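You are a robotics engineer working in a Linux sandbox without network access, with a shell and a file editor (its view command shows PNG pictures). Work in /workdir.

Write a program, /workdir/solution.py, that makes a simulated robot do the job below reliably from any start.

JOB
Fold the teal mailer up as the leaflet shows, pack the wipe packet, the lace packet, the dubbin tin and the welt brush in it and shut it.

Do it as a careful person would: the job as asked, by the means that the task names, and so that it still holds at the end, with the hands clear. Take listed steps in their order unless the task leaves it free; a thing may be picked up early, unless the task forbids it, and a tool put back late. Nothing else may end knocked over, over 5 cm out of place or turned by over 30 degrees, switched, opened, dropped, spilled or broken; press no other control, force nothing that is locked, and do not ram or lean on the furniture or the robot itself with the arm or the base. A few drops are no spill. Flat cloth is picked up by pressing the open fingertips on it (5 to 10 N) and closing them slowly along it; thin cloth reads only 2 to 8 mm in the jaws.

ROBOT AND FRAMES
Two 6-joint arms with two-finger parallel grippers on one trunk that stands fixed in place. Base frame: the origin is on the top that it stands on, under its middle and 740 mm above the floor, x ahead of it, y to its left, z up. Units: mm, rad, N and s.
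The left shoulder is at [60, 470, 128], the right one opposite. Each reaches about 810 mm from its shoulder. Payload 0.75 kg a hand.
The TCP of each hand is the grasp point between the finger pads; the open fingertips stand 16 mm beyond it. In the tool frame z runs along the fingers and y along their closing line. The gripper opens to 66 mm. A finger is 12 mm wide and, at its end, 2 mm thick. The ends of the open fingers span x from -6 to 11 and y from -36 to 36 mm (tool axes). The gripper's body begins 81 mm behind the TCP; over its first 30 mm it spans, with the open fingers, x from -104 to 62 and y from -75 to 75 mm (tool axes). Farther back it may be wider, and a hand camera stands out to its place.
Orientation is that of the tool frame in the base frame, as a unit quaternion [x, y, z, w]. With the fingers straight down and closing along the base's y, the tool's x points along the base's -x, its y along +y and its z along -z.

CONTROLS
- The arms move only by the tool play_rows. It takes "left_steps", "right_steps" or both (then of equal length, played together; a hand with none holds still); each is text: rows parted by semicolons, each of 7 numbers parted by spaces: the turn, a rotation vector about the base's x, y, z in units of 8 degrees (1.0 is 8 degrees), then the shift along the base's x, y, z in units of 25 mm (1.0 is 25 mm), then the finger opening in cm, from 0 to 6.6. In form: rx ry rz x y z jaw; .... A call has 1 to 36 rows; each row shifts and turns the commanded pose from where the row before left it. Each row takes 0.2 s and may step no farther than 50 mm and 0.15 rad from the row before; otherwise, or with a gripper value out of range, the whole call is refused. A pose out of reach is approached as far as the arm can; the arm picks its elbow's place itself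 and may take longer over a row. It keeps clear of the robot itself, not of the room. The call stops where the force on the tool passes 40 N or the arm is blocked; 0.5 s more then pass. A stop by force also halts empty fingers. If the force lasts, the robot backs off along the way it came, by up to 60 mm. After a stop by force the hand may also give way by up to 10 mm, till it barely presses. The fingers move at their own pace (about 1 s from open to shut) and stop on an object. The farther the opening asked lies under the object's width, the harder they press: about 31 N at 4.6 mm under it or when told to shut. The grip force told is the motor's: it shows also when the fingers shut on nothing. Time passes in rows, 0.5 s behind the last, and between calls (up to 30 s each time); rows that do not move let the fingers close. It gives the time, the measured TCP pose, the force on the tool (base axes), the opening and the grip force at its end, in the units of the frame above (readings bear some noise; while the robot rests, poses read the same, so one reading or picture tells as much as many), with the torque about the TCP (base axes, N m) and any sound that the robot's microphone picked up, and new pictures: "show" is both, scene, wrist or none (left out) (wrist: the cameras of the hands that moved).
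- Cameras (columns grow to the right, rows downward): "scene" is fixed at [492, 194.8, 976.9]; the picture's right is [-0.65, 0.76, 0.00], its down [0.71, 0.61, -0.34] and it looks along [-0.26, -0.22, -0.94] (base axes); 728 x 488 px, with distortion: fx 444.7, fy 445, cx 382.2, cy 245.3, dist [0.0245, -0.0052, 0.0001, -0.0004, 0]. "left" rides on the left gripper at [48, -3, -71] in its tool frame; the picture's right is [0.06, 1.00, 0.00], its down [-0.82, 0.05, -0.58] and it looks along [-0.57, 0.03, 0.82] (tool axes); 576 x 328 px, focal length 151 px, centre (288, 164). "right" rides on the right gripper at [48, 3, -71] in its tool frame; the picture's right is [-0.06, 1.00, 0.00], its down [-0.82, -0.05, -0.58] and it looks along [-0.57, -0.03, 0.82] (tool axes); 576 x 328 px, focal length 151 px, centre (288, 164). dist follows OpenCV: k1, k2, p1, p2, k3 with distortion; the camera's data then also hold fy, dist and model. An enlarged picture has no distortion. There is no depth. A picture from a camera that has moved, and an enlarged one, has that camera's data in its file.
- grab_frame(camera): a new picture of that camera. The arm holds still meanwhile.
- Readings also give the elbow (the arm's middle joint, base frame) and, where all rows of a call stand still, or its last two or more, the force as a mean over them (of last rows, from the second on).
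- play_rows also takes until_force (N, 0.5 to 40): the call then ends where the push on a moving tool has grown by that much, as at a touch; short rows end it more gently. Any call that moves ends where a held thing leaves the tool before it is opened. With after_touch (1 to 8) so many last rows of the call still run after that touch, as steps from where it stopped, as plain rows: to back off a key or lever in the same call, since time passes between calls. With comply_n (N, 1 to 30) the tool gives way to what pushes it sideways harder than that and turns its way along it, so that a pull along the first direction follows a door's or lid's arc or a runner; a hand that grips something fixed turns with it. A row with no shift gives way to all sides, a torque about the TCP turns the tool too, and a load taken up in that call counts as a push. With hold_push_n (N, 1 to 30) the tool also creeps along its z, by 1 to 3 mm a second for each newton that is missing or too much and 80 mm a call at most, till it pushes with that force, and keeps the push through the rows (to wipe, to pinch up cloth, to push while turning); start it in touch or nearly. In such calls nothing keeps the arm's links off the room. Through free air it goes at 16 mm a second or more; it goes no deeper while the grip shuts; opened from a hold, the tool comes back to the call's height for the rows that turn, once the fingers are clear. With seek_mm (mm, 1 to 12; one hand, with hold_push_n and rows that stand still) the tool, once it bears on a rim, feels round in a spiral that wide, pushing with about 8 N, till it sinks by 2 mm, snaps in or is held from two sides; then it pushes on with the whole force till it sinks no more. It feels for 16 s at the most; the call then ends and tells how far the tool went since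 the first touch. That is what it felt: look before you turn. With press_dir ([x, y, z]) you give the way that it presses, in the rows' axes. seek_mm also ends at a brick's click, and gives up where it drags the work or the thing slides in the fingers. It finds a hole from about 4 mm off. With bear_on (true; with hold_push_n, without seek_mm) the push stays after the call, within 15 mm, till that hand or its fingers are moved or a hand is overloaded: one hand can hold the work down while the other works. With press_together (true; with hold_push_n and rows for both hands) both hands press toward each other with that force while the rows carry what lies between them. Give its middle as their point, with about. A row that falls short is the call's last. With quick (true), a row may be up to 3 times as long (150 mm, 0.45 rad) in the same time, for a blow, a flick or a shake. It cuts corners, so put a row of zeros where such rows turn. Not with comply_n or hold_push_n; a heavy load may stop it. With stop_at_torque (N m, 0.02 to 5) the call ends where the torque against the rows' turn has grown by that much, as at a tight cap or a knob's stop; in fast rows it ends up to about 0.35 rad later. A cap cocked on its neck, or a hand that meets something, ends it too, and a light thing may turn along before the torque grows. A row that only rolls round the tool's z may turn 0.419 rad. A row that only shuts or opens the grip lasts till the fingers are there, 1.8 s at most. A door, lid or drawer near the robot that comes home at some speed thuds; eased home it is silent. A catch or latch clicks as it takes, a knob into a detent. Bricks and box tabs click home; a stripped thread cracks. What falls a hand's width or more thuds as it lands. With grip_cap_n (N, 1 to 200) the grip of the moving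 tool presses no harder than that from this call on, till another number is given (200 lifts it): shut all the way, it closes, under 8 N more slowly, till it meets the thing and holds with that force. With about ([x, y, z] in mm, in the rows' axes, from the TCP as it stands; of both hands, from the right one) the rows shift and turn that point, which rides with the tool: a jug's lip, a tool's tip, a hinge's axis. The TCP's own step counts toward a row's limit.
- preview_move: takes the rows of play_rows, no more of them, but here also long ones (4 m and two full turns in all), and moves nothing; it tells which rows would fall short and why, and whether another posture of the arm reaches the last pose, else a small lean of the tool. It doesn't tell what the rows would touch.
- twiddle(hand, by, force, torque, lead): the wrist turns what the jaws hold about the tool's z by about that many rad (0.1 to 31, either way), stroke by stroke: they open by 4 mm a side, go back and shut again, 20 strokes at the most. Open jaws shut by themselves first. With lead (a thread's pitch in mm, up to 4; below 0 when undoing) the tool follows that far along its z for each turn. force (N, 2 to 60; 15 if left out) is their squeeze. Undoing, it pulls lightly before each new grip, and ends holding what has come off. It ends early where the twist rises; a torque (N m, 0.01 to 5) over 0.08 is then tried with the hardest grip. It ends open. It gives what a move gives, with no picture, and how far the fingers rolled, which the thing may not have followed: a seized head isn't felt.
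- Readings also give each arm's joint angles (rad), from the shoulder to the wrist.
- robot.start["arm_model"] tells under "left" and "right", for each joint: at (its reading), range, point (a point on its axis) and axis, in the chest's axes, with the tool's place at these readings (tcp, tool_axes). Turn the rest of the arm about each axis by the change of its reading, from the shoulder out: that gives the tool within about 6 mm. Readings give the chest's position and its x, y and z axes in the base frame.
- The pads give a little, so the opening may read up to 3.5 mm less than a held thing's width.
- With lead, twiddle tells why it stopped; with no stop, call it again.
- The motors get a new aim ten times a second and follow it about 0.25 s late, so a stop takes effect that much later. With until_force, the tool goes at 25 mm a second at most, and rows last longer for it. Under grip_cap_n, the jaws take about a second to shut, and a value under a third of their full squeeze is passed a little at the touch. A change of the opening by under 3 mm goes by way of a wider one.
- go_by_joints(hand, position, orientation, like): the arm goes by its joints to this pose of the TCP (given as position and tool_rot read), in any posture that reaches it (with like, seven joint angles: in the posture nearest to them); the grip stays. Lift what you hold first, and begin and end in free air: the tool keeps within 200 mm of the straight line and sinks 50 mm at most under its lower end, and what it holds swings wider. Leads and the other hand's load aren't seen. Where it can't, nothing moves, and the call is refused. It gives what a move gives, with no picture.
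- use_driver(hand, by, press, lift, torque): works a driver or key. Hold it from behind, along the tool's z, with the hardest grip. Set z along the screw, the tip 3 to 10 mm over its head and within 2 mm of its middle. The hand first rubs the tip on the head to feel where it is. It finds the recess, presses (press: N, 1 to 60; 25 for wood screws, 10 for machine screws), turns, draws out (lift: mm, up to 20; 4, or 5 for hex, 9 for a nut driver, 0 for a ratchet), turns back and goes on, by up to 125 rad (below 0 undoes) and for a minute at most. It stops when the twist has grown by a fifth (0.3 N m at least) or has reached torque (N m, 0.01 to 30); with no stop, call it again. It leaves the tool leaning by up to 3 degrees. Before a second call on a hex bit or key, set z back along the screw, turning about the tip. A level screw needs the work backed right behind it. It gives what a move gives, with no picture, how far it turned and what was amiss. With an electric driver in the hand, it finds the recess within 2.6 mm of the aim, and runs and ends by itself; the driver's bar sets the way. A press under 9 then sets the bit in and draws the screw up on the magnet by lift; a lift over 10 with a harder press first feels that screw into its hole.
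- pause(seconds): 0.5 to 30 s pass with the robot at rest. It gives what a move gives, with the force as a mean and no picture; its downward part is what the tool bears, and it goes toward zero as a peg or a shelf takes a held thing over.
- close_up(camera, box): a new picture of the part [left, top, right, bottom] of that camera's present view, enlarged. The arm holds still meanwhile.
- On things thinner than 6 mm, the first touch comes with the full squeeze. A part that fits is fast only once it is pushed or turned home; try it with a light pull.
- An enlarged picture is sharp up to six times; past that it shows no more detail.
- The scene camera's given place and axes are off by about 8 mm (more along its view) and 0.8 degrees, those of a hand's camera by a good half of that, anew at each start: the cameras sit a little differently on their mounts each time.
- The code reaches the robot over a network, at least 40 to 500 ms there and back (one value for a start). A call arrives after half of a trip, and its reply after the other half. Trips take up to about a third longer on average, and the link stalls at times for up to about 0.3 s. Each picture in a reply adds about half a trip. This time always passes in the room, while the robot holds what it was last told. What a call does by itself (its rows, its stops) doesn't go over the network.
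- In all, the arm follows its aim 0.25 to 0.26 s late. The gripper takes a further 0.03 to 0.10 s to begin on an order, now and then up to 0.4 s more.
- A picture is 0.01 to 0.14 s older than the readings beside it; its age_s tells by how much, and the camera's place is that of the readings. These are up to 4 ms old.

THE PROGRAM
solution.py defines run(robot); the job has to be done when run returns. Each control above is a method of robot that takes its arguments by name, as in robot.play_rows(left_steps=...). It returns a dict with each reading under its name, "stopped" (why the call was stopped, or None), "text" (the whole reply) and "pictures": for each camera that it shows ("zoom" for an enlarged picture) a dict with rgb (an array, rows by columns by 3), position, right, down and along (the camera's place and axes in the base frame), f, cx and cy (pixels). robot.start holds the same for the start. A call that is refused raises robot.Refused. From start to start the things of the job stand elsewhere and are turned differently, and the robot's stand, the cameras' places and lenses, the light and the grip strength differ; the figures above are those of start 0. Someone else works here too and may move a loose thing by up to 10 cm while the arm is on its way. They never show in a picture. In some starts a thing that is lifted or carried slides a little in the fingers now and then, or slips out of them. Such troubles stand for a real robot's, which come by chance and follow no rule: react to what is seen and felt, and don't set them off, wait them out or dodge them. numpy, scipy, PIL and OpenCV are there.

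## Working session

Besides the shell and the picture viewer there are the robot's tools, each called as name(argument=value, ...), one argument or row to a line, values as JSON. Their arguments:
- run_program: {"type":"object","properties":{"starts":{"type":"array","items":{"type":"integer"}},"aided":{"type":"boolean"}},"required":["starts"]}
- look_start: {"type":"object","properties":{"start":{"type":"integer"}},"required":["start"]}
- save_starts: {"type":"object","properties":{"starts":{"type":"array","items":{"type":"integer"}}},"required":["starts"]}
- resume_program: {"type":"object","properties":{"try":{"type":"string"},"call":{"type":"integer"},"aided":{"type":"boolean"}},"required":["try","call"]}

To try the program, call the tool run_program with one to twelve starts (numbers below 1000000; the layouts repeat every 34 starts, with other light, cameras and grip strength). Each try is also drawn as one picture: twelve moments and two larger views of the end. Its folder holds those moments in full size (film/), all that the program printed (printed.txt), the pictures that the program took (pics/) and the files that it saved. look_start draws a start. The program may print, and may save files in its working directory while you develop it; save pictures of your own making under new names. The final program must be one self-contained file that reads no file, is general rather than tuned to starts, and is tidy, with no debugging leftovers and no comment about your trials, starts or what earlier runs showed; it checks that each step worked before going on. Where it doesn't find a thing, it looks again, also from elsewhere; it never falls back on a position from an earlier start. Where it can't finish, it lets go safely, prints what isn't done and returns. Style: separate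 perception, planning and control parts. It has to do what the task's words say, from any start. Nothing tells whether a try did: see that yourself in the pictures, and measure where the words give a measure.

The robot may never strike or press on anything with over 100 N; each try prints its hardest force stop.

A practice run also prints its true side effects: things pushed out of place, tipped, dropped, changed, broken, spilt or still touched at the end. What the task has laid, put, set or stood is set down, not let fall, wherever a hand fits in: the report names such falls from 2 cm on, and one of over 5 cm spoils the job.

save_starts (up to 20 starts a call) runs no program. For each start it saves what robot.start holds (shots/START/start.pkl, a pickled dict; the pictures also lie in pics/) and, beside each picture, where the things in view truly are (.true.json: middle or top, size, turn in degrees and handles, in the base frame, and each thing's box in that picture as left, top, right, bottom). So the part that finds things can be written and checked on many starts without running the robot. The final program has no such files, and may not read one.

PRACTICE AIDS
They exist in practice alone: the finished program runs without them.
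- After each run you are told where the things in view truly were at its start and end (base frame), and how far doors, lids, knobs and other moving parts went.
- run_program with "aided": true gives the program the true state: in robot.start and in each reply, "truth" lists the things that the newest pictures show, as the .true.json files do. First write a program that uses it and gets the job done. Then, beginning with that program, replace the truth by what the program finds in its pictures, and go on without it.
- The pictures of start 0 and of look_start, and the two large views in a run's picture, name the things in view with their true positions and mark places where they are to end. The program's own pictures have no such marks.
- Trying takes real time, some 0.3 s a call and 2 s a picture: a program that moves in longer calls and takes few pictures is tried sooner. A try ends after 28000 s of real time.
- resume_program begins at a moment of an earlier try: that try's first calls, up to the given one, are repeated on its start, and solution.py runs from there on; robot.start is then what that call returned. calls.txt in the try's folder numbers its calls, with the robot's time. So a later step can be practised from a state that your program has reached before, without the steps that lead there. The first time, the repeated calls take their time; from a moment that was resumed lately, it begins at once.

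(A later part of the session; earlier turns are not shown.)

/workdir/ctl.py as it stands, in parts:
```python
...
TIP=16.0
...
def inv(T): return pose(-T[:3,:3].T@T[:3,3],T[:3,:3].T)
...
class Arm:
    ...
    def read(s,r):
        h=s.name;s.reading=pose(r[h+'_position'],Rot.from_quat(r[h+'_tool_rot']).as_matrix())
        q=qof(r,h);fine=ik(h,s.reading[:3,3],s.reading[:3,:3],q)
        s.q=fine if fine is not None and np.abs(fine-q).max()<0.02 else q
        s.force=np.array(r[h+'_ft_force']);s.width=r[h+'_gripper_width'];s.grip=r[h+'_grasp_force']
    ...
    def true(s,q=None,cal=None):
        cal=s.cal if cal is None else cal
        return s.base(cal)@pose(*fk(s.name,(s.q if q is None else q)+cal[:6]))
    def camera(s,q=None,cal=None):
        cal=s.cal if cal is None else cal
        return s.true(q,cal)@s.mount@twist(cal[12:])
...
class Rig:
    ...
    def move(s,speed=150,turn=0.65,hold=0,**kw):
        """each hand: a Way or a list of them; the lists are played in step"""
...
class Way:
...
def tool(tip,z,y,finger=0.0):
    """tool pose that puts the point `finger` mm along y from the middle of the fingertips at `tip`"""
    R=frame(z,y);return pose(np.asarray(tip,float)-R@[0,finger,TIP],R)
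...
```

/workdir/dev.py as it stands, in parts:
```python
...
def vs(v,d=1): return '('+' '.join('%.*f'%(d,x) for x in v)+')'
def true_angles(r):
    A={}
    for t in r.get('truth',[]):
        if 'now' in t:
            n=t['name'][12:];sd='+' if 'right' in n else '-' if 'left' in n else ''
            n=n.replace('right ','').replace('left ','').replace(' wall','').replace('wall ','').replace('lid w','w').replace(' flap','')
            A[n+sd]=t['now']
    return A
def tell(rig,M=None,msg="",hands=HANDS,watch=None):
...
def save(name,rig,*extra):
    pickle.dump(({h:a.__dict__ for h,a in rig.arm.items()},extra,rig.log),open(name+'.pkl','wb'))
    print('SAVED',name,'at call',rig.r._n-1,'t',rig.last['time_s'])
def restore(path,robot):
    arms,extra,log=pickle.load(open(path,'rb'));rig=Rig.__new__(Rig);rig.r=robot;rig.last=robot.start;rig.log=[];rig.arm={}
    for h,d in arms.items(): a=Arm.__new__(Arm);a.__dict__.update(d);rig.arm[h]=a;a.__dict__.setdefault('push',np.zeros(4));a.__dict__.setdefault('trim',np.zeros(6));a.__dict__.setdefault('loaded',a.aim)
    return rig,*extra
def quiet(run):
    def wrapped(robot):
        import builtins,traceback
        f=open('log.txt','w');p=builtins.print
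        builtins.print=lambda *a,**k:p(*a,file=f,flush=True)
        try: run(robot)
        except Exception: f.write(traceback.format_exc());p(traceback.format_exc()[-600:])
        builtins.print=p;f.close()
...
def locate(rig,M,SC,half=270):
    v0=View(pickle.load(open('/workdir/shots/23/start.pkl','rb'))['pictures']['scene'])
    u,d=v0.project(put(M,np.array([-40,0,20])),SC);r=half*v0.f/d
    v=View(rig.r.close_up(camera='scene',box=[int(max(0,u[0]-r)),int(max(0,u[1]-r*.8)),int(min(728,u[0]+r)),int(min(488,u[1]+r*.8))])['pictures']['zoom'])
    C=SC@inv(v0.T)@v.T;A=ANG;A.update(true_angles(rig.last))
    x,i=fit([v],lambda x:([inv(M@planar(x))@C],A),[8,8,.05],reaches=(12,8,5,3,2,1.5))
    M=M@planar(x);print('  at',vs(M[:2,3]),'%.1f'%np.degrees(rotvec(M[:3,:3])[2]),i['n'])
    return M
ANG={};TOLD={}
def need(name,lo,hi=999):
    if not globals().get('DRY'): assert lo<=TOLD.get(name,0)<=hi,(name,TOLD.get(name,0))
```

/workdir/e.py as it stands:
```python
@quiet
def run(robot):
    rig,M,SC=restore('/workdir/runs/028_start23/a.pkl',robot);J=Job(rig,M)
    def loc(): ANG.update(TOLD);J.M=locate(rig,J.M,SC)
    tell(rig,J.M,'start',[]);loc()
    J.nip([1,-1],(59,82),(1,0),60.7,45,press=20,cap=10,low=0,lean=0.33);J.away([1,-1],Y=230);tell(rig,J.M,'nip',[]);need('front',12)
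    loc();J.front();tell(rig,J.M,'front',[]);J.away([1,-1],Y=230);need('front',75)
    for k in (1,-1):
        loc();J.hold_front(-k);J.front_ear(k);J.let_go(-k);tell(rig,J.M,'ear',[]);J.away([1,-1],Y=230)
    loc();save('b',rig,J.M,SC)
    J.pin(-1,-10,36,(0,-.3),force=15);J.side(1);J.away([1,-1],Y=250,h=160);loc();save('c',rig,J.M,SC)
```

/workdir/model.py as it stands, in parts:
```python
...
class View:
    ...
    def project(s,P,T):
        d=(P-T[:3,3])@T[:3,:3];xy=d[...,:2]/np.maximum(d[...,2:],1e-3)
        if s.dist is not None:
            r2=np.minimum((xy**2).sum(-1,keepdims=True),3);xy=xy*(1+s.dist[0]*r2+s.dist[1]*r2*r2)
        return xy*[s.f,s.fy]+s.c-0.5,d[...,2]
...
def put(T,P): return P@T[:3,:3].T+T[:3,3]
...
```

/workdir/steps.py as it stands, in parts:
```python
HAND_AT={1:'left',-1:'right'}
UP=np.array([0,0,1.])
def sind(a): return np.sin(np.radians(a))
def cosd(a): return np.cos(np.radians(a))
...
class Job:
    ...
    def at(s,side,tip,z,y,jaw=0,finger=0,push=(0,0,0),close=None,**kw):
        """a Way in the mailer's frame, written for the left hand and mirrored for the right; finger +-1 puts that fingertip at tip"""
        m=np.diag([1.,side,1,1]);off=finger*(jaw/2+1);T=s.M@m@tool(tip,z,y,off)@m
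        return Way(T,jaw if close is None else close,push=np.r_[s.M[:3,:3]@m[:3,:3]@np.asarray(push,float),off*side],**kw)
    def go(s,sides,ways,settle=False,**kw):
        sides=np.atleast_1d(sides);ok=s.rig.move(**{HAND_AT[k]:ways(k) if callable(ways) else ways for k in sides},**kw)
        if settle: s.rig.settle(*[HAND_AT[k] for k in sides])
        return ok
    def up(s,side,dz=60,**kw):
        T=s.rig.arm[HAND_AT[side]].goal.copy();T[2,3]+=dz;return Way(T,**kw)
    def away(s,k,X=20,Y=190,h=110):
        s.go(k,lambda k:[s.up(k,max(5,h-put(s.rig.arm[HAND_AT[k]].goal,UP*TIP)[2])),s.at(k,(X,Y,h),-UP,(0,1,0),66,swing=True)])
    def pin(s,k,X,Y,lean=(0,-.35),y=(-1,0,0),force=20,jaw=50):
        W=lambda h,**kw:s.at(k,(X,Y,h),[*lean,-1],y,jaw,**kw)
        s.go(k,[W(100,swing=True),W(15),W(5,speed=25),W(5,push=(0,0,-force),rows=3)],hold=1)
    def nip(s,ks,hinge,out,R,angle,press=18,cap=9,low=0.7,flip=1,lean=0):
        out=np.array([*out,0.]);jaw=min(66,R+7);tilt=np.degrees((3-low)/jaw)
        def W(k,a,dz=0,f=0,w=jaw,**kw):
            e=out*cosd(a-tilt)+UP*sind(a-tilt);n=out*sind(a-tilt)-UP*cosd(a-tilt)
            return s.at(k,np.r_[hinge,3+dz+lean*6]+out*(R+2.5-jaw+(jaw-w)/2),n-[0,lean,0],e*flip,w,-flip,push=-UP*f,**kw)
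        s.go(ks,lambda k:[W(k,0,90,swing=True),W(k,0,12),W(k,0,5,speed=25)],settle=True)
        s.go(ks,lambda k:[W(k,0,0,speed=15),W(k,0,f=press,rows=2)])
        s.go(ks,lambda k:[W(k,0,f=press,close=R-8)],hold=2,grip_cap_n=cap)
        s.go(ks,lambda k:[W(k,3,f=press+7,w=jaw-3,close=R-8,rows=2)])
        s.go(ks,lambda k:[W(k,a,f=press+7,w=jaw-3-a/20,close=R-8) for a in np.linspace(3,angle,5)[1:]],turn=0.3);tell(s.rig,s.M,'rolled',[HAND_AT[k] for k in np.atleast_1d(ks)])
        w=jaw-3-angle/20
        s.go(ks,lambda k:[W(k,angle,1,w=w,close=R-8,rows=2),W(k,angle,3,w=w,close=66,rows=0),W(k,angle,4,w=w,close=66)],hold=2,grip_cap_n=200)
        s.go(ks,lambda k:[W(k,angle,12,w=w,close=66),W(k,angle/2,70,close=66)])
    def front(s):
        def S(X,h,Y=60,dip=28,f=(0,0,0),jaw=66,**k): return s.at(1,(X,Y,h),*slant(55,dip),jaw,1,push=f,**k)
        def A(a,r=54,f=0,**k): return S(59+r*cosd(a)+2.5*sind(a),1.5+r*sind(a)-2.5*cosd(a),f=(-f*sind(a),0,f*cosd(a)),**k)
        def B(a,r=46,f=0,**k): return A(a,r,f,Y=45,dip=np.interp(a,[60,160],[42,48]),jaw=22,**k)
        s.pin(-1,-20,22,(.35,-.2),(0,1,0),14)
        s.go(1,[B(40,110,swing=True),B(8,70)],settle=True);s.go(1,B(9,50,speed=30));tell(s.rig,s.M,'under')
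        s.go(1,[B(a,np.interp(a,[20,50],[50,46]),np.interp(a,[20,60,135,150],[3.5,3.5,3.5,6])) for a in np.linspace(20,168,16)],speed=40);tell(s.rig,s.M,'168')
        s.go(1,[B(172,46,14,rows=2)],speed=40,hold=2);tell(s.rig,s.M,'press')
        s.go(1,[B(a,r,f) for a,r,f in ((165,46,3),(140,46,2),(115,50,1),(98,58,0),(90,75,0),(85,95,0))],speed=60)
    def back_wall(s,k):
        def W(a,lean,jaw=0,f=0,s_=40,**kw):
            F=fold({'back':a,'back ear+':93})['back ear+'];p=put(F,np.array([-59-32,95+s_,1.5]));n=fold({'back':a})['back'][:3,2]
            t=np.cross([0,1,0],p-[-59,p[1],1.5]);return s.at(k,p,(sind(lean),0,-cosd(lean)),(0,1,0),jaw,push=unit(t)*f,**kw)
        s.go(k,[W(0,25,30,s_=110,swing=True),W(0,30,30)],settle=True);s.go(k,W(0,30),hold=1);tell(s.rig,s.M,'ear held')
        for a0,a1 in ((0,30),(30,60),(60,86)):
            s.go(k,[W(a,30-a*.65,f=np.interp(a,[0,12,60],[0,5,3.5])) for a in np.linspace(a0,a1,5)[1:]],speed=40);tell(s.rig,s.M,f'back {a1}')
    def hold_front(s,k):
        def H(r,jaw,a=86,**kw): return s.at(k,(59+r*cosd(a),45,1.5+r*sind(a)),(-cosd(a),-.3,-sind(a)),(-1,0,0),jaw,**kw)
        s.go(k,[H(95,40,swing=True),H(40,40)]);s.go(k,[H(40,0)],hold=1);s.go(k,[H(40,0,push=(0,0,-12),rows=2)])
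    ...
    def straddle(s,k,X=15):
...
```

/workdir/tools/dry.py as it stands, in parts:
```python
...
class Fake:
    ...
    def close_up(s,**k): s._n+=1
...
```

resume_program(
  try="028_start23",
  call=78,
  aided=true,
)

```text
start 23: the program ran to its end; ended at 229 s after 13 calls; force stops 0; side effects: none; picture: runs/031_start23/film.png
truly, at the start (base frame, mm): teal mailer middle [228.0, 7.0, 2.0], turned 88.0 degrees; wipe packet middle [173.0, 325.0, 9.0], turned 32.0 degrees; teal mailer inside top [224.0, 7.0, 3.0], turned 88.0 degrees; lace packet middle [69.0, 249.0, 9.0], turned -11.0 degrees; dubbin tin middle [171.0, -372.0, 9.0], turned -29.0 degrees; welt brush middle [247.0, -301.0, 10.0], turned 85.0 degrees; teal mailer left front ear middle [313.0, -117.0, 2.0], turned to -0.0 degrees (shut 90.0, open 0.0); teal mailer right front ear middle [320.0, 125.0, 2.0], turned to -0.0 degrees (shut 90.0, open 0.0); teal mailer left inner wall middle [222.0, -190.0, 2.0], turned to 0.0 degrees (shut 90.0, open 0.0); teal mailer front wall middle [317.0, 4.0, 2.0], turned to 0.0 degrees (shut 90.0, open 0.0); teal mailer left wall top middle [223.0, -156.0, 2.0], turned to 0.0 degrees (shut 90.0, open 0.0); teal mailer left outer wall middle [224.0, -122.0, 2.0], turned to -0.0 degrees (shut 90.0, open 0.0); teal mailer right outer wall middle [232.0, 135.0, 2.0], turned to -0.0 degrees (shut 90.0, open 0.0); teal mailer right wall top middle [233.0, 169.0, 2.0], turned to 0.0 degrees (shut 90.0, open 0.0); teal mailer right inner wall middle [234.0, 203.0, 2.0], turned to 0.0 degrees (shut 90.0, open 0.0); teal mailer right back ear middle [143.0, 130.0, 2.0], turned to 0.0 degrees (shut 90.0, open 0.0)
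truly, at the end (base frame, mm): teal mailer middle [224.0, 3.0, 2.0], turned 88.0 degrees; wipe packet middle [173.0, 325.0, 9.0], turned 32.0 degrees; teal mailer inside top [220.0, 4.0, 3.0], turned 88.0 degrees; lace packet middle [69.0, 249.0, 9.0], turned -11.0 degrees; dubbin tin middle [171.0, -372.0, 9.0], turned -29.0 degrees; welt brush middle [247.0, -301.0, 10.0], turned 85.0 degrees; teal mailer left inner wall middle [216.0, -191.0, 12.0], turned to 20.6 degrees (shut 90.0, open 0.0); teal mailer right inner wall middle [231.0, 198.0, 12.0], turned to 19.1 degrees (shut 90.0, open 0.0); teal mailer left wall top middle [217.0, -159.0, 2.0], turned to -0.1 degrees (shut 90.0, open 0.0); teal mailer right wall top middle [230.0, 166.0, 2.0], turned to -0.1 degrees (shut 90.0, open 0.0); teal mailer left outer wall middle [219.0, -126.0, 2.0], turned to 0.0 degrees (shut 90.0, open 0.0); teal mailer right outer wall middle [228.0, 132.0, 2.0], turned to 0.1 degrees (shut 90.0, open 0.0); teal mailer left front ear middle [307.0, -121.0, 6.0], turned to 0.1 degrees (shut 90.0, open 0.0); teal mailer right front ear middle [316.0, 121.0, 5.0], turned to 0.0 degrees (shut 90.0, open 0.0); teal mailer left back ear middle [132.0, -87.0, 28.0], turned to 91.5 degrees (shut 90.0, open 0.0); teal mailer right back ear middle [139.0, 100.0, 28.0], turned to 92.7 degrees (shut 90.0, open 0.0)
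truly, parts that move: teal mailer left front ear turns from 90 (shut) to 0 (open) degrees: -0 at the start, -0 to 0.1 on the way, 0.1 at the end; teal mailer right front ear turns from 90 (shut) to 0 (open) degrees: -0 at the start, -0 to -0 on the way, 0 at the end; teal mailer left inner wall turns from 90 (shut) to 0 (open) degrees: 0 at the start, 0 to 20.6 on the way, 20.6 at the end; teal mailer front wall turns from 90 (shut) to 0 (open) degrees: 0 at the start, 0 to 7.8 on the way, 7.8 at the end; teal mailer left wall top turns from 90 (shut) to 0 (open) degrees: 0 at the start, -0.1 to 0 on the way, -0.1 at the end; teal mailer left outer wall turns from 90 (shut) to 0 (open) degrees: -0 at the start, -0 to 0.1 on the way, 0 at the end; teal mailer right outer wall turns from 90 (shut) to 0 (open) degrees: -0 at the start, -0 to 0.1 on the way, 0.1 at the end; teal mailer right wall top turns from 90 (shut) to 0 (open) degrees: 0 at the start, -0.1 to 0 on the way, -0.1 at the end
ion.py", line 468, in wrapped
    try: run(robot)
         ~~~^^^^^^^
  File "solution.py", line 489, in run
    J.nip([1,-1],(59,82),(1,0),60.7,45,press=20,cap=10,low=0,lean=0.33);J.away([1,-1],Y=230);tell(rig,J.M,'nip',[]);need('front',12)
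                                                                                                                    ~~~~^^^^^^^^^^^^
  File "solution.py", line 482, in need
    if not globals().get('DRY'): assert lo<=TOLD.get(name,0)<=hi,(name,TOLD.get(name,0))
                                        ^^^^^^^^^^^^^^^^^^^^^^^^
AssertionError: ('front', 7.8)
```

```bash
cd /workdir && ./lg
```

```text
runs/031_start23
start #0 | (223 4 2) 88 0 bear+=93 bear-=92 inner+=19 inner-=21
  at (222.9 3.2) -2.2 395
rolled #10 l(75 83 23) e(-7 1 -3) F(-2 1 31) w53 r(75 -82 22) e(-7 0 -4) F(3 5 25) w50 | (223 4 2) 88 0 front=8
nip #13 | (224 3 2) 88 0 
Traceback (most recent call last):
  File "solution.py", line 468, in wrapped
    try: run(robot)
         ~~~^^^^^^^
  File "solution.py", line 489, in run
    J.nip([1,-1],(59,82),(1,0),60.7,45,press=20,cap=10,low=0,lean=0.33);J.away([1,-1],Y=230);tell(rig,J.M,'nip',[]);need('front',12)
                                                                                                                    ~~~~^^^^^^^^^^^^
  File "solution.py", line 482, in need
    if not globals().get('DRY'): assert lo<=TOLD.get(name,0)<=hi,(name,TOLD.get(name,0))
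                                        ^^^^^^^^^^^^^^^^^^^^^^^^
AssertionError: ('front', 7.8)
```

```bash
cd /workdir && python3 - <<'E'
s=open('steps.py').read()
a=s.index("        s.go(ks,lambda k:[W(k,3,f=press+7");b=s.index("        w=jaw-3-angle/20")
s=s[:a]+'''        for a in np.r_[4,8,np.linspace(12,angle,int((angle-12)/step)+1)]:
            s.go(ks,lambda k:[W(k,a,f=press+5,w=jaw-3-a/20,close=R-8)],turn=0.3)
            print('   ',int(a),true_angles(s.rig.last).get('front'),[(s.rig.arm[HAND_AT[k]].width,s.rig.arm[HAND_AT[k]].force[2],vs(put(inv(s.M)@s.rig.arm[HAND_AT[k]].true(),np.array([0,k*s.rig.arm[HAND_AT[k]].width/2,TIP]))[::2])) for k in ks])
'''+s[b:]
s=s.replace("flip=1,lean=0)","flip=1,lean=0,step=5)").replace("s.rig.arm[HAND_AT[k]].force[2],vs","float(s.rig.arm[HAND_AT[k]].force[2]),vs")
open('steps.py','w').write(s)
E
sed -i 's/^    if not globals().get(.DRY.): assert.*/    if not globals().get("DRY") and not lo<=TOLD.get(name,0)<=hi: raise Stuck((name,TOLD.get(name,0)))/; s/;p(traceback.format_exc()\[-600:\])/;p(traceback.format_exc()[-100:])/; s/f.write(traceback.format_exc())/f.write(traceback.format_exc()[-500:])/' dev.py
./mk runs/028_start23/a.pkl | tail -1
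```

```text
rest t=124 gap 19 low 86 45 mast 139 l q4<1.1 q3,5=0.1,0.9 r q4<0.7 q3,5=0.1,2.7 
```

resume_program(
  try="028_start23",
  call=78,
  aided=true,
)

```text
start 23: the program ran to its end; ended at 240 s after 20 calls; force stops 0; side effects: none; picture: runs/032_start23/film.png
truly, at the start (base frame, mm): teal mailer middle [228.0, 7.0, 2.0], turned 88.0 degrees; wipe packet middle [173.0, 325.0, 9.0], turned 32.0 degrees; teal mailer inside top [224.0, 7.0, 3.0], turned 88.0 degrees; lace packet middle [69.0, 249.0, 9.0], turned -11.0 degrees; dubbin tin middle [171.0, -372.0, 9.0], turned -29.0 degrees; welt brush middle [247.0, -301.0, 10.0], turned 85.0 degrees; teal mailer left front ear middle [313.0, -117.0, 2.0], turned to -0.0 degrees (shut 90.0, open 0.0); teal mailer right front ear middle [320.0, 125.0, 2.0], turned to -0.0 degrees (shut 90.0, open 0.0); teal mailer left inner wall middle [222.0, -190.0, 2.0], turned to 0.0 degrees (shut 90.0, open 0.0); teal mailer front wall middle [317.0, 4.0, 2.0], turned to 0.0 degrees (shut 90.0, open 0.0); teal mailer left wall top middle [223.0, -156.0, 2.0], turned to 0.0 degrees (shut 90.0, open 0.0); teal mailer left outer wall middle [224.0, -122.0, 2.0], turned to -0.0 degrees (shut 90.0, open 0.0); teal mailer right outer wall middle [232.0, 135.0, 2.0], turned to -0.0 degrees (shut 90.0, open 0.0); teal mailer right wall top middle [233.0, 169.0, 2.0], turned to 0.0 degrees (shut 90.0, open 0.0); teal mailer right inner wall middle [234.0, 203.0, 2.0], turned to 0.0 degrees (shut 90.0, open 0.0); teal mailer right back ear middle [143.0, 130.0, 2.0], turned to 0.0 degrees (shut 90.0, open 0.0)
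truly, at the end (base frame, mm): teal mailer middle [223.0, 3.0, 2.0], turned 88.0 degrees; wipe packet middle [173.0, 325.0, 9.0], turned 32.0 degrees; teal mailer inside top [219.0, 4.0, 3.0], turned 88.0 degrees; lace packet middle [69.0, 249.0, 9.0], turned -11.0 degrees; dubbin tin middle [171.0, -372.0, 9.0], turned -29.0 degrees; welt brush middle [247.0, -301.0, 10.0], turned 85.0 degrees; teal mailer left inner wall middle [217.0, -191.0, 12.0], turned to 20.6 degrees (shut 90.0, open 0.0); teal mailer right inner wall middle [230.0, 198.0, 11.0], turned to 19.1 degrees (shut 90.0, open 0.0); teal mailer left wall top middle [218.0, -159.0, 2.0], turned to -0.1 degrees (shut 90.0, open 0.0); teal mailer right wall top middle [229.0, 166.0, 2.0], turned to -0.1 degrees (shut 90.0, open 0.0); teal mailer left outer wall middle [219.0, -125.0, 2.0], turned to 0.1 degrees (shut 90.0, open 0.0); teal mailer right outer wall middle [228.0, 132.0, 2.0], turned to 0.1 degrees (shut 90.0, open 0.0); teal mailer left front ear middle [307.0, -121.0, 5.0], turned to 0.1 degrees (shut 90.0, open 0.0); teal mailer right front ear middle [316.0, 121.0, 5.0], turned to 0.0 degrees (shut 90.0, open 0.0); teal mailer left back ear middle [132.0, -88.0, 28.0], turned to 91.5 degrees (shut 90.0, open 0.0); teal mailer right back ear middle [138.0, 100.0, 28.0], turned to 92.7 degrees (shut 90.0, open 0.0)
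truly, parts that move: teal mailer left front ear turns from 90 (shut) to 0 (open) degrees: -0 at the start, -0 to 0.1 on the way, 0.1 at the end; teal mailer right front ear turns from 90 (shut) to 0 (open) degrees: -0 at the start, -0 to -0 on the way, 0 at the end; teal mailer left inner wall turns from 90 (shut) to 0 (open) degrees: 0 at the start, 0 to 20.6 on the way, 20.6 at the end; teal mailer front wall turns from 90 (shut) to 0 (open) degrees: 0 at the start, 0 to 23 on the way, 6 at the end; teal mailer left wall top turns from 90 (shut) to 0 (open) degrees: 0 at the start, -0.1 to 0 on the way, -0.1 at the end; teal mailer left outer wall turns from 90 (shut) to 0 (open) degrees: -0 at the start, -0 to 0.1 on the way, 0.1 at the end; teal mailer right outer wall turns from 90 (shut) to 0 (open) degrees: -0 at the start, -0 to 0.1 on the way, 0.1 at the end; teal mailer right wall top turns from 90 (shut) to 0 (open) degrees: 0 at the start, -0.1 to 0 on the way, -0.1 at the end
                                ^^^^^^^^^^^^^^^^^^^^^^^^^^^^^^^^^^^^
<run_path>.Stuck: ('front', 0)
```

```bash
cd /workdir && ./lg
```

```text
runs/032_start23
start #0 | (223 4 2) 88 0 bear+=93 bear-=92 inner+=19 inner-=21
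  at (222.9 3.2) -2.2 395
    4 4.2 [(62.2, 23.5, '(120.0 7.0)'), (63.1, 22.5, '(119.6 7.1)')]
    8 8.0 [(62.0, 22.2, '(119.4 11.4)'), (62.7, 21.4, '(118.8 11.0)')]
    12 12.0 [(61.8, 23.8, '(118.5 15.4)'), (62.8, 23.3, '(118.3 15.8)')]
    17 17.7 [(61.8, 22.3, '(116.6 21.8)'), (62.4, 19.7, '(116.3 21.6)')]
    23 23.0 [(60.9, 16.5, '(114.2 26.8)'), (61.8, 19.7, '(113.8 27.2)')]
    28 6.0 [(50.6, 20.6, '(102.8 27.4)'), (54.6, 20.1, '(105.0 29.1)')]
    34 6.0 [(50.8, 19.1, '(100.8 31.2)'), (51.1, 14.6, '(99.8 31.5)')]
    39 6.0 [(50.1, 20.6, '(97.6 34.9)'), (50.1, 25.2, '(96.2 34.6)')]
    45 6.0 [(49.4, 23.5, '(94.1 37.9)'), (49.6, 27.9, '(92.7 38.2)')]
nip #20 | (223 3 2) 88 0 
s=20,cap=10,low=0,lean=0.33);J.away([1,-1],Y=230);tell(rig,J.M,'nip',[]);need('front',12)
                                                                                                                    ~~~~^^^^^^^^^^^^
  File "solution.py", line 483, in need
    if not globals().get("DRY") and not lo<=TOLD.get(name,0)<=hi: raise Stuck((name,TOLD.get(name,0)))
                                                                  ^^^^^^^^^^^^^^^^^^^^^^^^^^^^^^^^^^^^
<run_path>.Stuck: ('front', 0)
```

```bash
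cd /workdir && python3 - <<'E'
s=open('steps.py').read()
a=s.index("    def nip(");b=s.index("    def front(")
s=s[:a]+'''    def nip_way(s,k,hinge,out,R,a,dz=0,f=0,shut=False,lean=0,low=0.7,**kw):
        out=np.array([*out,0.]);jaw=min(66,R+7);tilt=np.degrees((3-low)/jaw);w=jaw-(3+a/20 if a else 0)
        e=out*cosd(a-tilt)+UP*sind(a-tilt);n=out*sind(a-tilt)-UP*cosd(a-tilt)
        return s.at(k,np.r_[hinge,3+dz+lean*6]+out*(R+2.5-jaw+(jaw-w)/2),n-[0,lean,0],e,w,-1,push=-UP*f,close=R-8 if shut else 66 if a else jaw,**kw)
    def nip_down(s,ks,W,press):
        s.go(ks,lambda k:[W(k,0,90,swing=True),W(k,0,12),W(k,0,5,speed=25)],settle=True)
        s.go(ks,lambda k:[W(k,0,0,speed=15),W(k,0,f=press,rows=2)])
    def nip_off(s,ks,W,a):
        s.go(ks,lambda k:[W(k,a(k),1,shut=True,rows=2),W(k,a(k),3),W(k,a(k),4)],hold=2,grip_cap_n=200)
        s.go(ks,lambda k:[W(k,a(k),12),W(k,a(k)/2,70)])
    def nip(s,k,hinge,out,R,angle,press=18):
        W=lambda k,*a,**kw:s.nip_way(k,hinge,out,R,*a,**kw)
        s.nip_down(k,W,press)
        s.go(k,[W(k,0,f=press,shut=True)],hold=2,grip_cap_n=9)
        s.go(k,[W(k,a,f=press+2,shut=True) for a in np.linspace(0,angle,5)[1:]],turn=0.4);tell(s.rig,s.M,'rolled',[HAND_AT[k]])
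        s.nip_off(k,W,lambda k:angle)
    def nip_front(s,angle=50,press=19):
        W=lambda k,*a,**kw:s.nip_way(k,(59,82),(1,0),60.7,*a,lean=.33,low=0,**kw);lag={1:6,-1:9}
        s.nip_down([1,-1],W,press)
        s.go(-1,W(-1,0,f=press,shut=True),hold=2,grip_cap_n=10)
        s.go(-1,W(-1,6,f=press+5,shut=True),turn=0.3);tell(s.rig,s.M,'6')
        s.go(1,W(1,0,f=press,shut=True),hold=2,grip_cap_n=10)
        s.go([1,-1],lambda k:W(k,9-(k>0)*6,f=press+5,shut=True),turn=0.3);tell(s.rig,s.M,'9')
        s.go(-1,[W(-1,9,f=press,rows=0)],hold=2);s.go(-1,[W(-1,0,f=press-4)],turn=0.4);tell(s.rig,s.M,'back')
        s.go(-1,W(-1,0,f=press,shut=True),hold=2);tell(s.rig,s.M,'again')
        s.go([1,-1],lambda k:[W(k,a-lag[k],f=press+5,shut=True) for a in np.linspace(9,angle,6)[1:]],turn=0.3);tell(s.rig,s.M,'rolled')
        s.nip_off([1,-1],W,lambda k:angle-lag[k])
'''+s[b:]
open('steps.py','w').write(s)
s=open('e.py').read()
s=s.replace("J.nip([1,-1],(59,82),(1,0),60.7,45,press=20,cap=10,low=0,lean=0.33)","J.nip_front()")
open('e.py','w').write(s)
E
sed -i 's/f.write(traceback.format_exc()\[-500:\])/f.write("\\n".join(l[:150] for l in traceback.format_exc().splitlines()[-7:] if "^^" not in l and "~~" not in l))/; s/;p(traceback.format_exc()\[-100:\])//' dev.py
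./mk runs/028_start23/a.pkl | head -6
```

```text
6 t=9 gap 27 low 39 39 mast 243 l q4<1.2 q3,5=0.3,-1.0 r q4<1.2 q3,5=0.2,-0.8 
9 t=11 gap 28 low 40 42 mast 239 l q4<0.8 q3,5=0.2,-0.9 r q4<0.6 q3,5=0.1,-0.7 
back t=14 gap 27 low 43 39 mast 239 l q4<0.7 q3,5=0.2,-0.9 r q4<0.7 q3,5=0.3,-0.9 
again t=15 gap 27 low 43 40 mast 253 l q4<0.7 q3,5=0.2,-0.9 r q4<0.7 q3,5=0.3,-0.9 
rolled t=19 gap 27 low 24 26 mast 170 l q4<0.7 q3,5=-1.5,0.7 r q4<0.7 q3,5=-1.2,0.6 
nip t=26 gap 27 low 22 25 mast 170 l q4<1.2 q3,5=-0.1,0.8 r q4<1.2 q3,5=-0.0,1.0 
```

resume_program(
  try="028_start23",
  call=78,
  aided=true,
)

```text
start 23: the program ran to its end; ended at 370 s after 60 calls; force stops 0; side effects: none; picture: runs/033_start23/film.png
truly, at the start (base frame, mm): teal mailer middle [228.0, 7.0, 2.0], turned 88.0 degrees; wipe packet middle [173.0, 325.0, 9.0], turned 32.0 degrees; teal mailer inside top [224.0, 7.0, 3.0], turned 88.0 degrees; lace packet middle [69.0, 249.0, 9.0], turned -11.0 degrees; dubbin tin middle [171.0, -372.0, 9.0], turned -29.0 degrees; welt brush middle [247.0, -301.0, 10.0], turned 85.0 degrees; teal mailer left front ear middle [313.0, -117.0, 2.0], turned to -0.0 degrees (shut 90.0, open 0.0); teal mailer right front ear middle [320.0, 125.0, 2.0], turned to -0.0 degrees (shut 90.0, open 0.0); teal mailer left inner wall middle [222.0, -190.0, 2.0], turned to 0.0 degrees (shut 90.0, open 0.0); teal mailer front wall middle [317.0, 4.0, 2.0], turned to 0.0 degrees (shut 90.0, open 0.0); teal mailer left wall top middle [223.0, -156.0, 2.0], turned to 0.0 degrees (shut 90.0, open 0.0); teal mailer left outer wall middle [224.0, -122.0, 2.0], turned to -0.0 degrees (shut 90.0, open 0.0); teal mailer right outer wall middle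 [232.0, 135.0, 2.0], turned to -0.0 degrees (shut 90.0, open 0.0); teal mailer right wall top middle [233.0, 169.0, 2.0], turned to 0.0 degrees (shut 90.0, open 0.0); teal mailer right inner wall middle [234.0, 203.0, 2.0], turned to 0.0 degrees (shut 90.0, open 0.0); teal mailer right back ear middle [143.0, 130.0, 2.0], turned to 0.0 degrees (shut 90.0, open 0.0)
truly, at the end (base frame, mm): teal mailer middle [216.0, -4.0, 2.0], turned 90.0 degrees; wipe packet middle [173.0, 325.0, 9.0], turned 32.0 degrees; teal mailer inside top [212.0, -4.0, 3.0], turned 90.0 degrees; lace packet middle [69.0, 249.0, 9.0], turned -11.0 degrees; dubbin tin middle [171.0, -372.0, 9.0], turned -29.0 degrees; welt brush middle [247.0, -301.0, 10.0], turned 85.0 degrees; teal mailer right inner wall middle [216.0, 131.0, 78.0], turned to 63.1 degrees (shut 90.0, open 0.0); teal mailer right wall top middle [216.0, 140.0, 47.0], turned to 2.6 degrees (shut 90.0, open 0.0); teal mailer left inner wall middle [215.0, -198.0, 12.0], turned to 20.5 degrees (shut 90.0, open 0.0); teal mailer left wall top middle [215.0, -167.0, 2.0], turned to -0.1 degrees (shut 90.0, open 0.0); teal mailer right outer wall middle [216.0, 116.0, 23.0], turned to 44.9 degrees (shut 90.0, open 0.0); teal mailer left front ear middle [250.0, -97.0, 32.0], turned to 94.5 degrees (shut 90.0, open 0.0); teal mailer left outer wall middle [215.0, -133.0, 2.0], turned to 0.0 degrees (shut 90.0, open 0.0); teal mailer right front ear middle [251.0, 91.0, 32.0], turned to 88.6 degrees (shut 90.0, open 0.0); teal mailer left back ear middle [127.0, -98.0, 28.0], turned to 91.2 degrees (shut 90.0, open 0.0); teal mailer right back ear middle [128.0, 90.0, 28.0], turned to 92.5 degrees (shut 90.0, open 0.0)
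truly, parts that move: teal mailer left front ear turns from 90 (shut) to 0 (open) degrees: -0 at the start, -76.8 to 172 on the way, 94.5 at the end; teal mailer right front ear turns from 90 (shut) to 0 (open) degrees: -0 at the start, -76.8 to 172 on the way, 88.6 at the end; teal mailer left inner wall turns from 90 (shut) to 0 (open) degrees: 0 at the start, 0 to 20.6 on the way, 20.5 at the end; teal mailer front wall turns from 90 (shut) to 0 (open) degrees: 0 at the start, 0 to 161 on the way, 86.3 at the end; teal mailer left wall top turns from 90 (shut) to 0 (open) degrees: 0 at the start, -0.1 to 0 on the way, -0.1 at the end; teal mailer left outer wall turns from 90 (shut) to 0 (open) degrees: -0 at the start, -0 to 0.1 on the way, 0 at the end; teal mailer right outer wall turns from 90 (shut) to 0 (open) degrees: -0 at the start, -0 to 85.1 on the way, 44.9 at the end; teal mailer right wall top turns from 90 (shut) to 0 (open) degrees: 0 at the start, -0.1 to 10.2 on the way, 2.6 at the end
```

```bash
cd /workdir && ./lg
```

```text
runs/033_start23
start #0 | (223 4 2) 88 0 bear+=93 bear-=92 inner+=19 inner-=21
  at (222.9 3.2) -2.2 395
6 #9 l(91 83 4) e(1 0 1) F(-1 -2 28) w65 r(88 -83 7) e(-2 -1 0) F(1 4 25) w63 | (223 4 2) 88 0 front=6
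9 #11 l(89 82 6) e(-1 0 1) F(6 -9 21) w62 r(88 -83 9) e(-2 -1 0) F(2 6 20) w62 | (224 4 2) 88 0 front=9
back #13 l(89 82 6) e(-1 0 1) F(5 -8 20) w62 r(90 -83 4) e(0 -1 1) F(-5 -5 19) w66 | (224 4 2) 88 0 
again #14 l(89 83 6) e(-1 1 1) F(5 -7 19) w62 r(89 -83 4) e(-1 -1 1) F(-3 -1 29) w62 | (224 4 2) 88 0 
rolled #15 l(81 82 25) e(-1 0 -1) F(5 -5 23) w58 r(82 -83 24) e(-2 -1 -1) F(1 2 26) w58 | (224 4 2) 88 0 front=48
nip #18 | (223 4 2) 88 0 
  at (223.0 3.4) -1.9 301
under #24 l(102 41 11) e(0 0 -4) F(6 -4 -2) w22 r(-20 -21 10) e(-0 1 5) F(2 4 25) w49 | (224 5 2) 88 0 front=19
168 #25 l(17 39 35) e(10 -0 13) F(2 3 24) w20 r(-23 -21 10) e(-3 1 5) F(0 1 23) w49 | (219 6 2) 91 0 front=144 fear+=-18 fear-=-18
press #26 l(11 39 24) e(4 -1 5) F(3 -3 23) w19 r(-23 -21 10) e(-3 1 5) F(1 1 22) w49 | (219 6 2) 91 0 front=161 fear+=-77 fear-=-77
front #27 | (219 6 2) 91 0 front=86 fear+=-38 fear-=-38
  at (217.1 1.0) 0.4 318
ear #34 l(58 53 42) e(5 2 1) F(-7 5 2) w0 r(64 -46 41) e(2 -1 -0) F(4 2 16) w2 | (219 1 2) 89 0 front=83 fear+=172
ear #37 | (217 1 2) 90 0 front=85 fear+=94
  at (216.9 -0.3) -0.3 336
ear #44 l(64 46 39) e(2 1 -2) F(2 -2 16) w2 r(56 -52 42) e(4 -0 2) F(-6 -5 0) w0 | (219 1 2) 91 0 fear-=172
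ear #47 | (217 0 2) 90 0 front=86 fear-=94
  at (216.5 -1.0) -0.2 318
SAVED b at call 49 t 335.1
under #56 l(3 209 14) e(1 1 -1) F(-1 1 1) w22 r(-12 -38 3) e(-2 -2 -2) F(1 3 17) w50 | (217 -1 2) 90 0 
over #57 l(8 47 41) e(3 -1 3) F(-0 -4 6) w21 | (217 -1 2) 90 0 fear+=89 inner+=121 outer+=85 top+=10
rest #58 l(6 123 145) e(1 2 -2) F(1 -3 0) w22 | (217 -1 2) 90 0 inner+=63 outer+=45 top+=3
  at (215.2 -5.0) -0.5 276
SAVED c at call 60 t 369.1
```

```bash
cd /workdir
cat > e.py <<'E'
@quiet
def run(robot):
    rig,M,SC=restore('/workdir/runs/033_start23/c.pkl',robot);J=Job(rig,M)
    def loc(): ANG.update(TOLD);J.M=locate(rig,J.M,SC)
    tell(rig,J.M,'start',[]);loc()
    J.pin(1,22,30,(-.25,-.15),(0,1,0),force=15);tell(rig,J.M,'pin');loc()
    J.back_wall(-1);need('back',70)
    J.away(1,X=40,Y=230,h=160);loc();save('d',rig,J.M,SC)
    J.straddle(1)
    J.go(1,J.up(1,80));tell(rig,J.M,'end')
E
./mk runs/033_start23/c.pkl
```

```text
pin t=4 gap 144 low 40 208 mast 204 l q4<1.4 q3,5=0.3,0.9 r q4<1.4 q3,5=-0.0,0.9 
ear held t=9 gap 104 low 40 72 mast 50 l q4<1.1 q3,5=0.3,0.9 r q4<1.3 q3,5=-0.6,2.0 
back 30 t=11 gap 67 low 40 75 mast 56 l q4<1.1 q3,5=0.3,0.9 r q4<1.1 q3,5=-0.2,1.5 
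back 60 t=13 gap 36 low 40 94 mast 112 l q4<1.1 q3,5=0.3,0.9 r q4<1.1 q3,5=0.1,1.1 
back 86 t=15 gap 2 low 40 71 mast 167 l q4<1.1 q3,5=0.3,0.9 r q4<1.3 q3,5=0.4,0.9 
ready t=20 gap 2 low 66 71 mast 200 l q4<1.5 q3,5=-0.0,1.0 r q4<1.3 q3,5=0.4,0.9 
down t=24 gap 34 low 75 71 mast 188 l q4<1.1 q3,5=-0.0,1.1 r q4<1.3 q3,5=0.4,0.9 
jaw 40 g0 t=26 gap 24 low 71 71 mast 184 l q4<1.0 q3,5=-0.0,1.1 r q4<1.3 q3,5=0.4,0.9 
jaw 28 g0 t=27 gap 26 low 71 71 mast 185 l q4<1.0 q3,5=-0.0,1.1 r q4<1.3 q3,5=0.4,0.9 
jaw 18 g0 t=29 gap 32 low 71 71 mast 187 l q4<1.0 q3,5=-0.0,1.1 r q4<1.3 q3,5=0.4,0.9 
jaw 12 g0 t=30 gap 36 low 71 71 mast 189 l q4<1.0 q3,5=-0.0,1.1 r q4<1.3 q3,5=0.4,0.9 
shut g0 t=31 gap 39 low 71 71 mast 191 l q4<1.0 q3,5=-0.0,1.1 r q4<1.3 q3,5=0.4,0.9 
press t=33 gap 39 low 71 71 mast 191 l q4<1.0 q3,5=-0.0,1.1 r q4<1.3 q3,5=0.4,0.9 

open t=35 gap 38 low 71 71 mast 190 l q4<1.0 q3,5=-0.0,1.1 r q4<1.3 q3,5=0.4,0.9 
end t=37 gap 38 low 98 71 mast 190 l q4<1.2 q3,5=-0.0,1.1 r q4<1.3 q3,5=0.4,0.9 
```

```bash
cd /workdir && python3 - <<'E'
s=open('steps.py').read()
a=s.index("        s.go(k,[W(0,25,30,s_=110");b=s.index("    def hold_front(")
s=s[:a]+'''        s.go(k,[W(0,25,30,s_=110,swing=True),W(0,30,30)],settle=True);s.go(k,W(0,30),hold=2,grip_cap_n=20);tell(s.rig,s.M,'ear held')
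        for a0,a1 in ((0,30),(30,62),(62,87)):
            s.go(k,[W(a,30-a*.65,f=np.interp(a,[0,12,60],[0,6,4.5])) for a in np.linspace(a0,a1,5)[1:]],speed=40);tell(s.rig,s.M,f'back {a1}')
            if a1==62: s.away(-k,X=40,Y=230,h=160);tell(s.rig,s.M,f'pin off')
'''+s[b:]
open('steps.py','w').write(s)
s=open('e.py').read()
s=s.replace("J.pin(1,22,30,(-.25,-.15),(0,1,0),force=15)","J.pin(1,-14,32,(-.1,0),(0,1,0),force=18,jaw=40)").replace("J.away(1,X=40,Y=230,h=160);loc()","loc()")
open('e.py','w').write(s)
E
./mk runs/033_start23/c.pkl | head -8
```

```text
pin t=4 gap 131 low 51 208 mast 152 l q4<1.4 q3,5=0.0,1.1 r q4<1.4 q3,5=-0.0,0.9 
ear held t=9 gap 58 low 51 72 mast 50 l q4<1.1 q3,5=0.0,1.1 r q4<1.3 q3,5=-0.6,2.0 
back 30 t=11 gap 32 low 51 75 mast 56 l q4<1.1 q3,5=0.0,1.1 r q4<1.1 q3,5=-0.2,1.5 
back 62 t=14 gap 15 low 51 92 mast 112 l q4<1.1 q3,5=0.0,1.1 r q4<1.1 q3,5=0.2,1.1 
pin off t=17 gap 3 low 77 92 mast 152 l q4<1.6 q3,5=-0.1,0.9 r q4<1.1 q3,5=0.2,1.1 
back 87 t=19 gap 193 low 208 70 mast 170 l q4<1.4 q3,5=-0.1,0.9 r q4<1.3 q3,5=0.4,0.9 
ready t=21 gap 139 low 130 70 mast 201 l q4<1.3 q3,5=-0.0,1.0 r q4<1.3 q3,5=0.4,0.9 
down t=25 gap 34 low 75 70 mast 188 l q4<1.1 q3,5=-0.0,1.1 r q4<1.3 q3,5=0.4,0.9 
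```

resume_program(
  try="033_start23",
  call=138,
  aided=true,
)

```text
start 23: the program ran to its end; ended at 395 s after 13 calls; force stops 1, the hardest at 40 N; side effects: kit mailer lid is still touched; kit mailer flap is still touched; kit mailer left back ear is still touched; picture: runs/034_start23/film.png
truly, at the start (base frame, mm): teal mailer middle [228.0, 7.0, 2.0], turned 88.0 degrees; wipe packet middle [173.0, 325.0, 9.0], turned 32.0 degrees; teal mailer inside top [224.0, 7.0, 3.0], turned 88.0 degrees; lace packet middle [69.0, 249.0, 9.0], turned -11.0 degrees; dubbin tin middle [171.0, -372.0, 9.0], turned -29.0 degrees; welt brush middle [247.0, -301.0, 10.0], turned 85.0 degrees; teal mailer left front ear middle [313.0, -117.0, 2.0], turned to -0.0 degrees (shut 90.0, open 0.0); teal mailer right front ear middle [320.0, 125.0, 2.0], turned to -0.0 degrees (shut 90.0, open 0.0); teal mailer left inner wall middle [222.0, -190.0, 2.0], turned to 0.0 degrees (shut 90.0, open 0.0); teal mailer front wall middle [317.0, 4.0, 2.0], turned to 0.0 degrees (shut 90.0, open 0.0); teal mailer left wall top middle [223.0, -156.0, 2.0], turned to 0.0 degrees (shut 90.0, open 0.0); teal mailer left outer wall middle [224.0, -122.0, 2.0], turned to -0.0 degrees (shut 90.0, open 0.0); teal mailer right outer wall middle [232.0, 135.0, 2.0], turned to -0.0 degrees (shut 90.0, open 0.0); teal mailer right wall top middle [233.0, 169.0, 2.0], turned to 0.0 degrees (shut 90.0, open 0.0); teal mailer right inner wall middle [234.0, 203.0, 2.0], turned to 0.0 degrees (shut 90.0, open 0.0); teal mailer right back ear middle [143.0, 130.0, 2.0], turned to 0.0 degrees (shut 90.0, open 0.0)
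truly, at the end (base frame, mm): teal mailer middle [274.0, 21.0, 10.0], turned 96.0 degrees; wipe packet middle [173.0, 325.0, 9.0], turned 32.0 degrees; teal mailer inside top [270.0, 20.0, 12.0], turned 96.0 degrees; lace packet middle [69.0, 249.0, 9.0], turned -11.0 degrees; dubbin tin middle [171.0, -372.0, 9.0], turned -29.0 degrees; welt brush middle [247.0, -301.0, 10.0], turned 85.0 degrees; teal mailer left back ear middle [205.0, -84.0, 52.0], turned to 80.9 degrees (shut 90.0, open 0.0); teal mailer right back ear middle [186.0, 108.0, 45.0], turned to 92.4 degrees (shut 90.0, open 0.0); teal mailer back wall middle [187.0, 12.0, 24.0], turned to 12.8 degrees (shut 90.0, open 0.0); teal mailer left outer wall middle [287.0, -108.0, 15.0], turned to 0.1 degrees (shut 90.0, open 0.0); teal mailer right outer wall middle [264.0, 142.0, 26.0], turned to 42.4 degrees (shut 90.0, open 0.0); teal mailer right front ear middle [302.0, 120.0, 34.0], turned to 88.6 degrees (shut 90.0, open 0.0); teal mailer left lid wing middle [110.0, -105.0, 35.0], turned to 0.3 degrees (shut 90.0, open 0.0); teal mailer right inner wall middle [266.0, 162.0, 79.0], turned to 62.1 degrees (shut 90.0, open 0.0); teal mailer left wall top middle [290.0, -141.0, 17.0], turned to -0.1 degrees (shut 90.0, open 0.0); teal mailer right wall top middle [263.0, 168.0, 48.0], turned to 3.6 degrees (shut 90.0, open 0.0)
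truly, parts that move: teal mailer left front ear turns from 90 (shut) to 0 (open) degrees: -0 at the start, -76.9 to 172 on the way, 94.3 at the end; teal mailer right front ear turns from 90 (shut) to 0 (open) degrees: -0 at the start, -76.9 to 172 on the way, 88.6 at the end; teal mailer left inner wall turns from 90 (shut) to 0 (open) degrees: 0 at the start, 0 to 20.6 on the way, 20.5 at the end; teal mailer front wall turns from 90 (shut) to 0 (open) degrees: 0 at the start, 0 to 161 on the way, 85.9 at the end; teal mailer left wall top turns from 90 (shut) to 0 (open) degrees: 0 at the start, -0.1 to 0 on the way, -0.1 at the end; teal mailer left outer wall turns from 90 (shut) to 0 (open) degrees: -0 at the start, -0 to 0.2 on the way, 0.1 at the end; teal mailer right outer wall turns from 90 (shut) to 0 (open) degrees: -0 at the start, -0 to 85 on the way, 42.4 at the end; teal mailer right wall top turns from 90 (shut) to 0 (open) degrees: 0 at the start, -0.1 to 11.6 on the way, 3.6 at the end
```

```bash
cd /workdir && ./lg
```

```text
runs/034_start23
start #0 | (216 -3 2) 90 0 bear+=92 bear-=91 fear+=89 fear-=94 inner+=62 inner-=21 outer+=44 top+=4
  at (215.1 -3.8) -0.4 267
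pin #2 l(-13 32 3) e(1 0 -2) F(1 -1 28) w40 r(23 -249 159) e(1 -1 -1) F(1 3 0) w66 | (216 -3 2) 90 0 front=86
  at (215.1 -3.8) -0.4 243
ear held #9 l(-13 32 3) e(1 0 -2) F(1 -2 24) w40 r(-91 -93 40) e(-0 -1 -2) F(-0 -2 4) w2 | (216 -3 2) 90 0 
back 30 #10 l(-10 33 3) e(4 1 -2) F(2 -1 24) w40 r(-64 -96 49) e(2 -3 -3) F(-9 -2 -5) w2 | (221 -2 2) 93 0 back=22
back 62 #11 l(-8 34 3) e(6 2 -2) F(1 -0 24) w40 r(-53 -94 50) e(-14 -1 2) F(-15 -9 6) w2 | (224 -1 2) 94 0 back=29 bear-=93
  !! stopped in row 7 (left hand): the force on the tool passed its limit at 40 N (the readings are from after the stop) (hand on the other arm); the commanded pose is now the measured one []
pin off #12 l(-13 59 72) e(0 0 0) F(1 -2 1) w53 r(-8 -86 76) e(0 0 0) F(-0 -2 0) w2 | (283 11 17) 93 9 back=14 bear-=76 lid=-20 outer+=43
back 87 #13 l(-5 70 54) e(8 11 -18) F(4 2 -23) w40 r(-11 -82 63) e(9 10 28) F(-6 -6 25) w2 | (274 20 10) 95 5 back=13 bear-=81
  File "solution.py", line 505, in run
    J.back_wall(-1);need('back',70)
  File "solution.py", line 497, in need
    if not globals().get("DRY") and not lo<=TOLD.get(name,0)<=hi: raise Stuck((name,TOLD.get(name,0)))
<run_path>.Stuck: ('back', 12.9)
```

```bash
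cd /workdir && ls runs/034_start23/film runs/034_start23/pics | tail -22 | tr '\n' ' '; python3 -c "
from PIL import Image
im=Image.open('runs/034_start23/film.png');print(im.size)"
```

```text
runs/034_start23/film: 00_194s.png 01_205s.png 02_216s.png 03_242s.png 04_256s.png 05_271s.png 06_288s.png 07_306s.png 08_324s.png 09_361s.png 10_380s.png 11_395s.png  runs/034_start23/pics: 178_zoom.json 178_zoom.png 179_zoom.json 179_zoom.png 181_zoom.json 181_zoom.png (1280, 1000)
```

View /workdir/runs/034_start23/film.png

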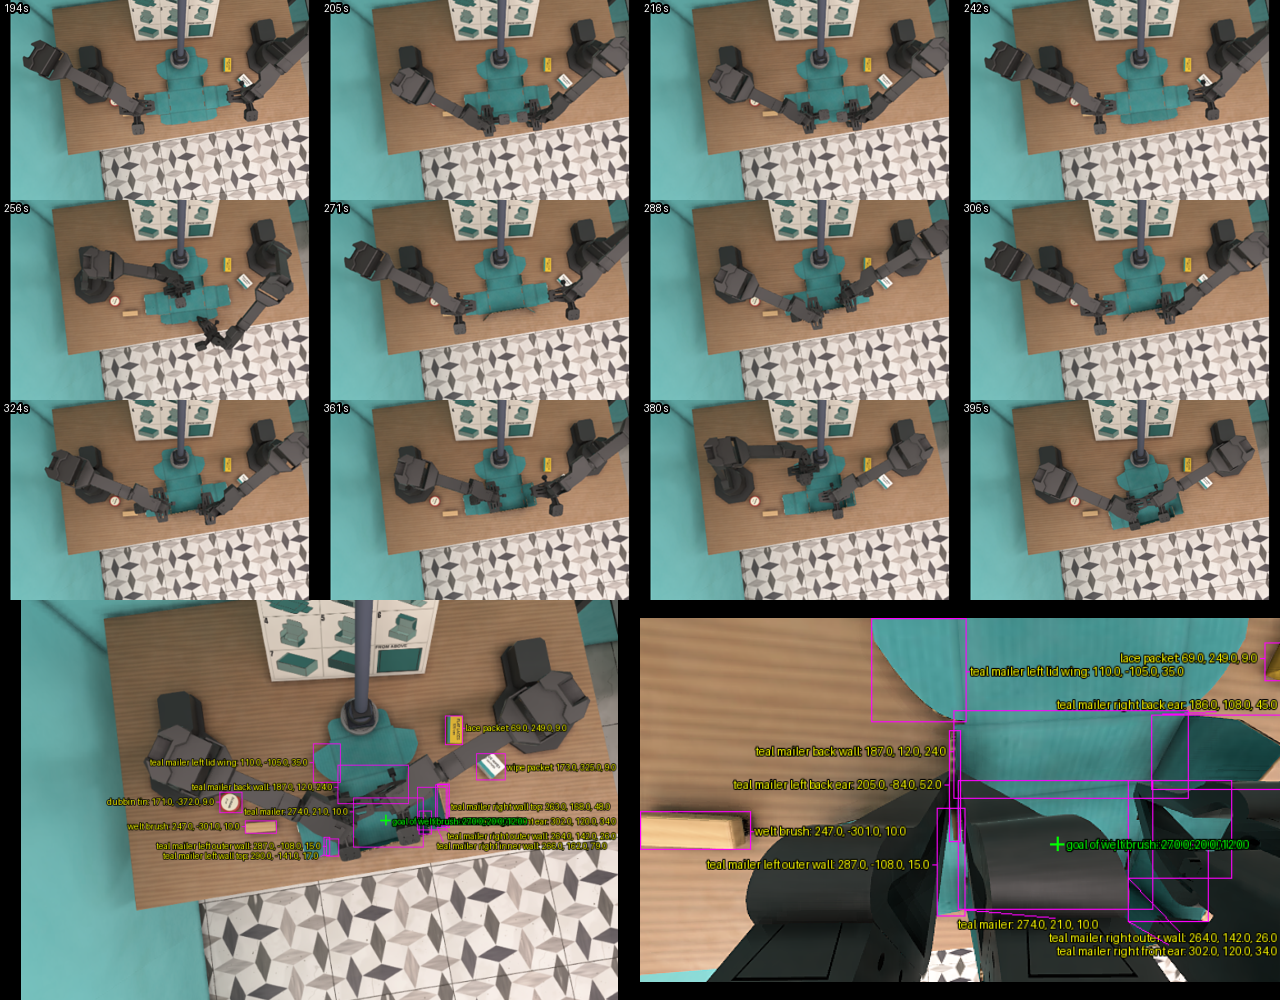

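```bash
cd /workdir && cat > e.py <<'E'
@quiet
def run(robot):
    rig,M,SC=restore('/workdir/runs/033_start23/c.pkl',robot);J=Job(rig,M)
    out=[]
    for tip,z,y in (((150,190,60),(-.55,-.55,-.5),(1,-1,0)),((30,190,45),(-.1,-1,-.45),(1,0,0))):
        T=tool(tip,z,np.array(y)*1.)
        if T[2,0]>0: T=tool(tip,z,-np.array(y))
        U=T.copy();U[2,3]+=60
        rig.move(left=[Way(U,66,swing=True),Way(T)],show='wrist');a=rig.arm['left']
        p=rig.last['pictures']['left'];C=a.camera();v=View(p)
        u,d=v.project(np.array([0,0,40.]),C);print(u,d)
        z=robot.close_up(camera='left',box=[int(max(0,u[0]-100)),int(max(0,u[1]-70)),int(min(576,u[0]+100)),int(min(328,u[1]+60))])['pictures']['zoom']
        out.append((z,C@inv(v.T)@View(z).T));rig.move(left=Way(U))
    pickle.dump(out,open('mast.pkl','wb'))
E
./mk
```

```text
(no output)
```

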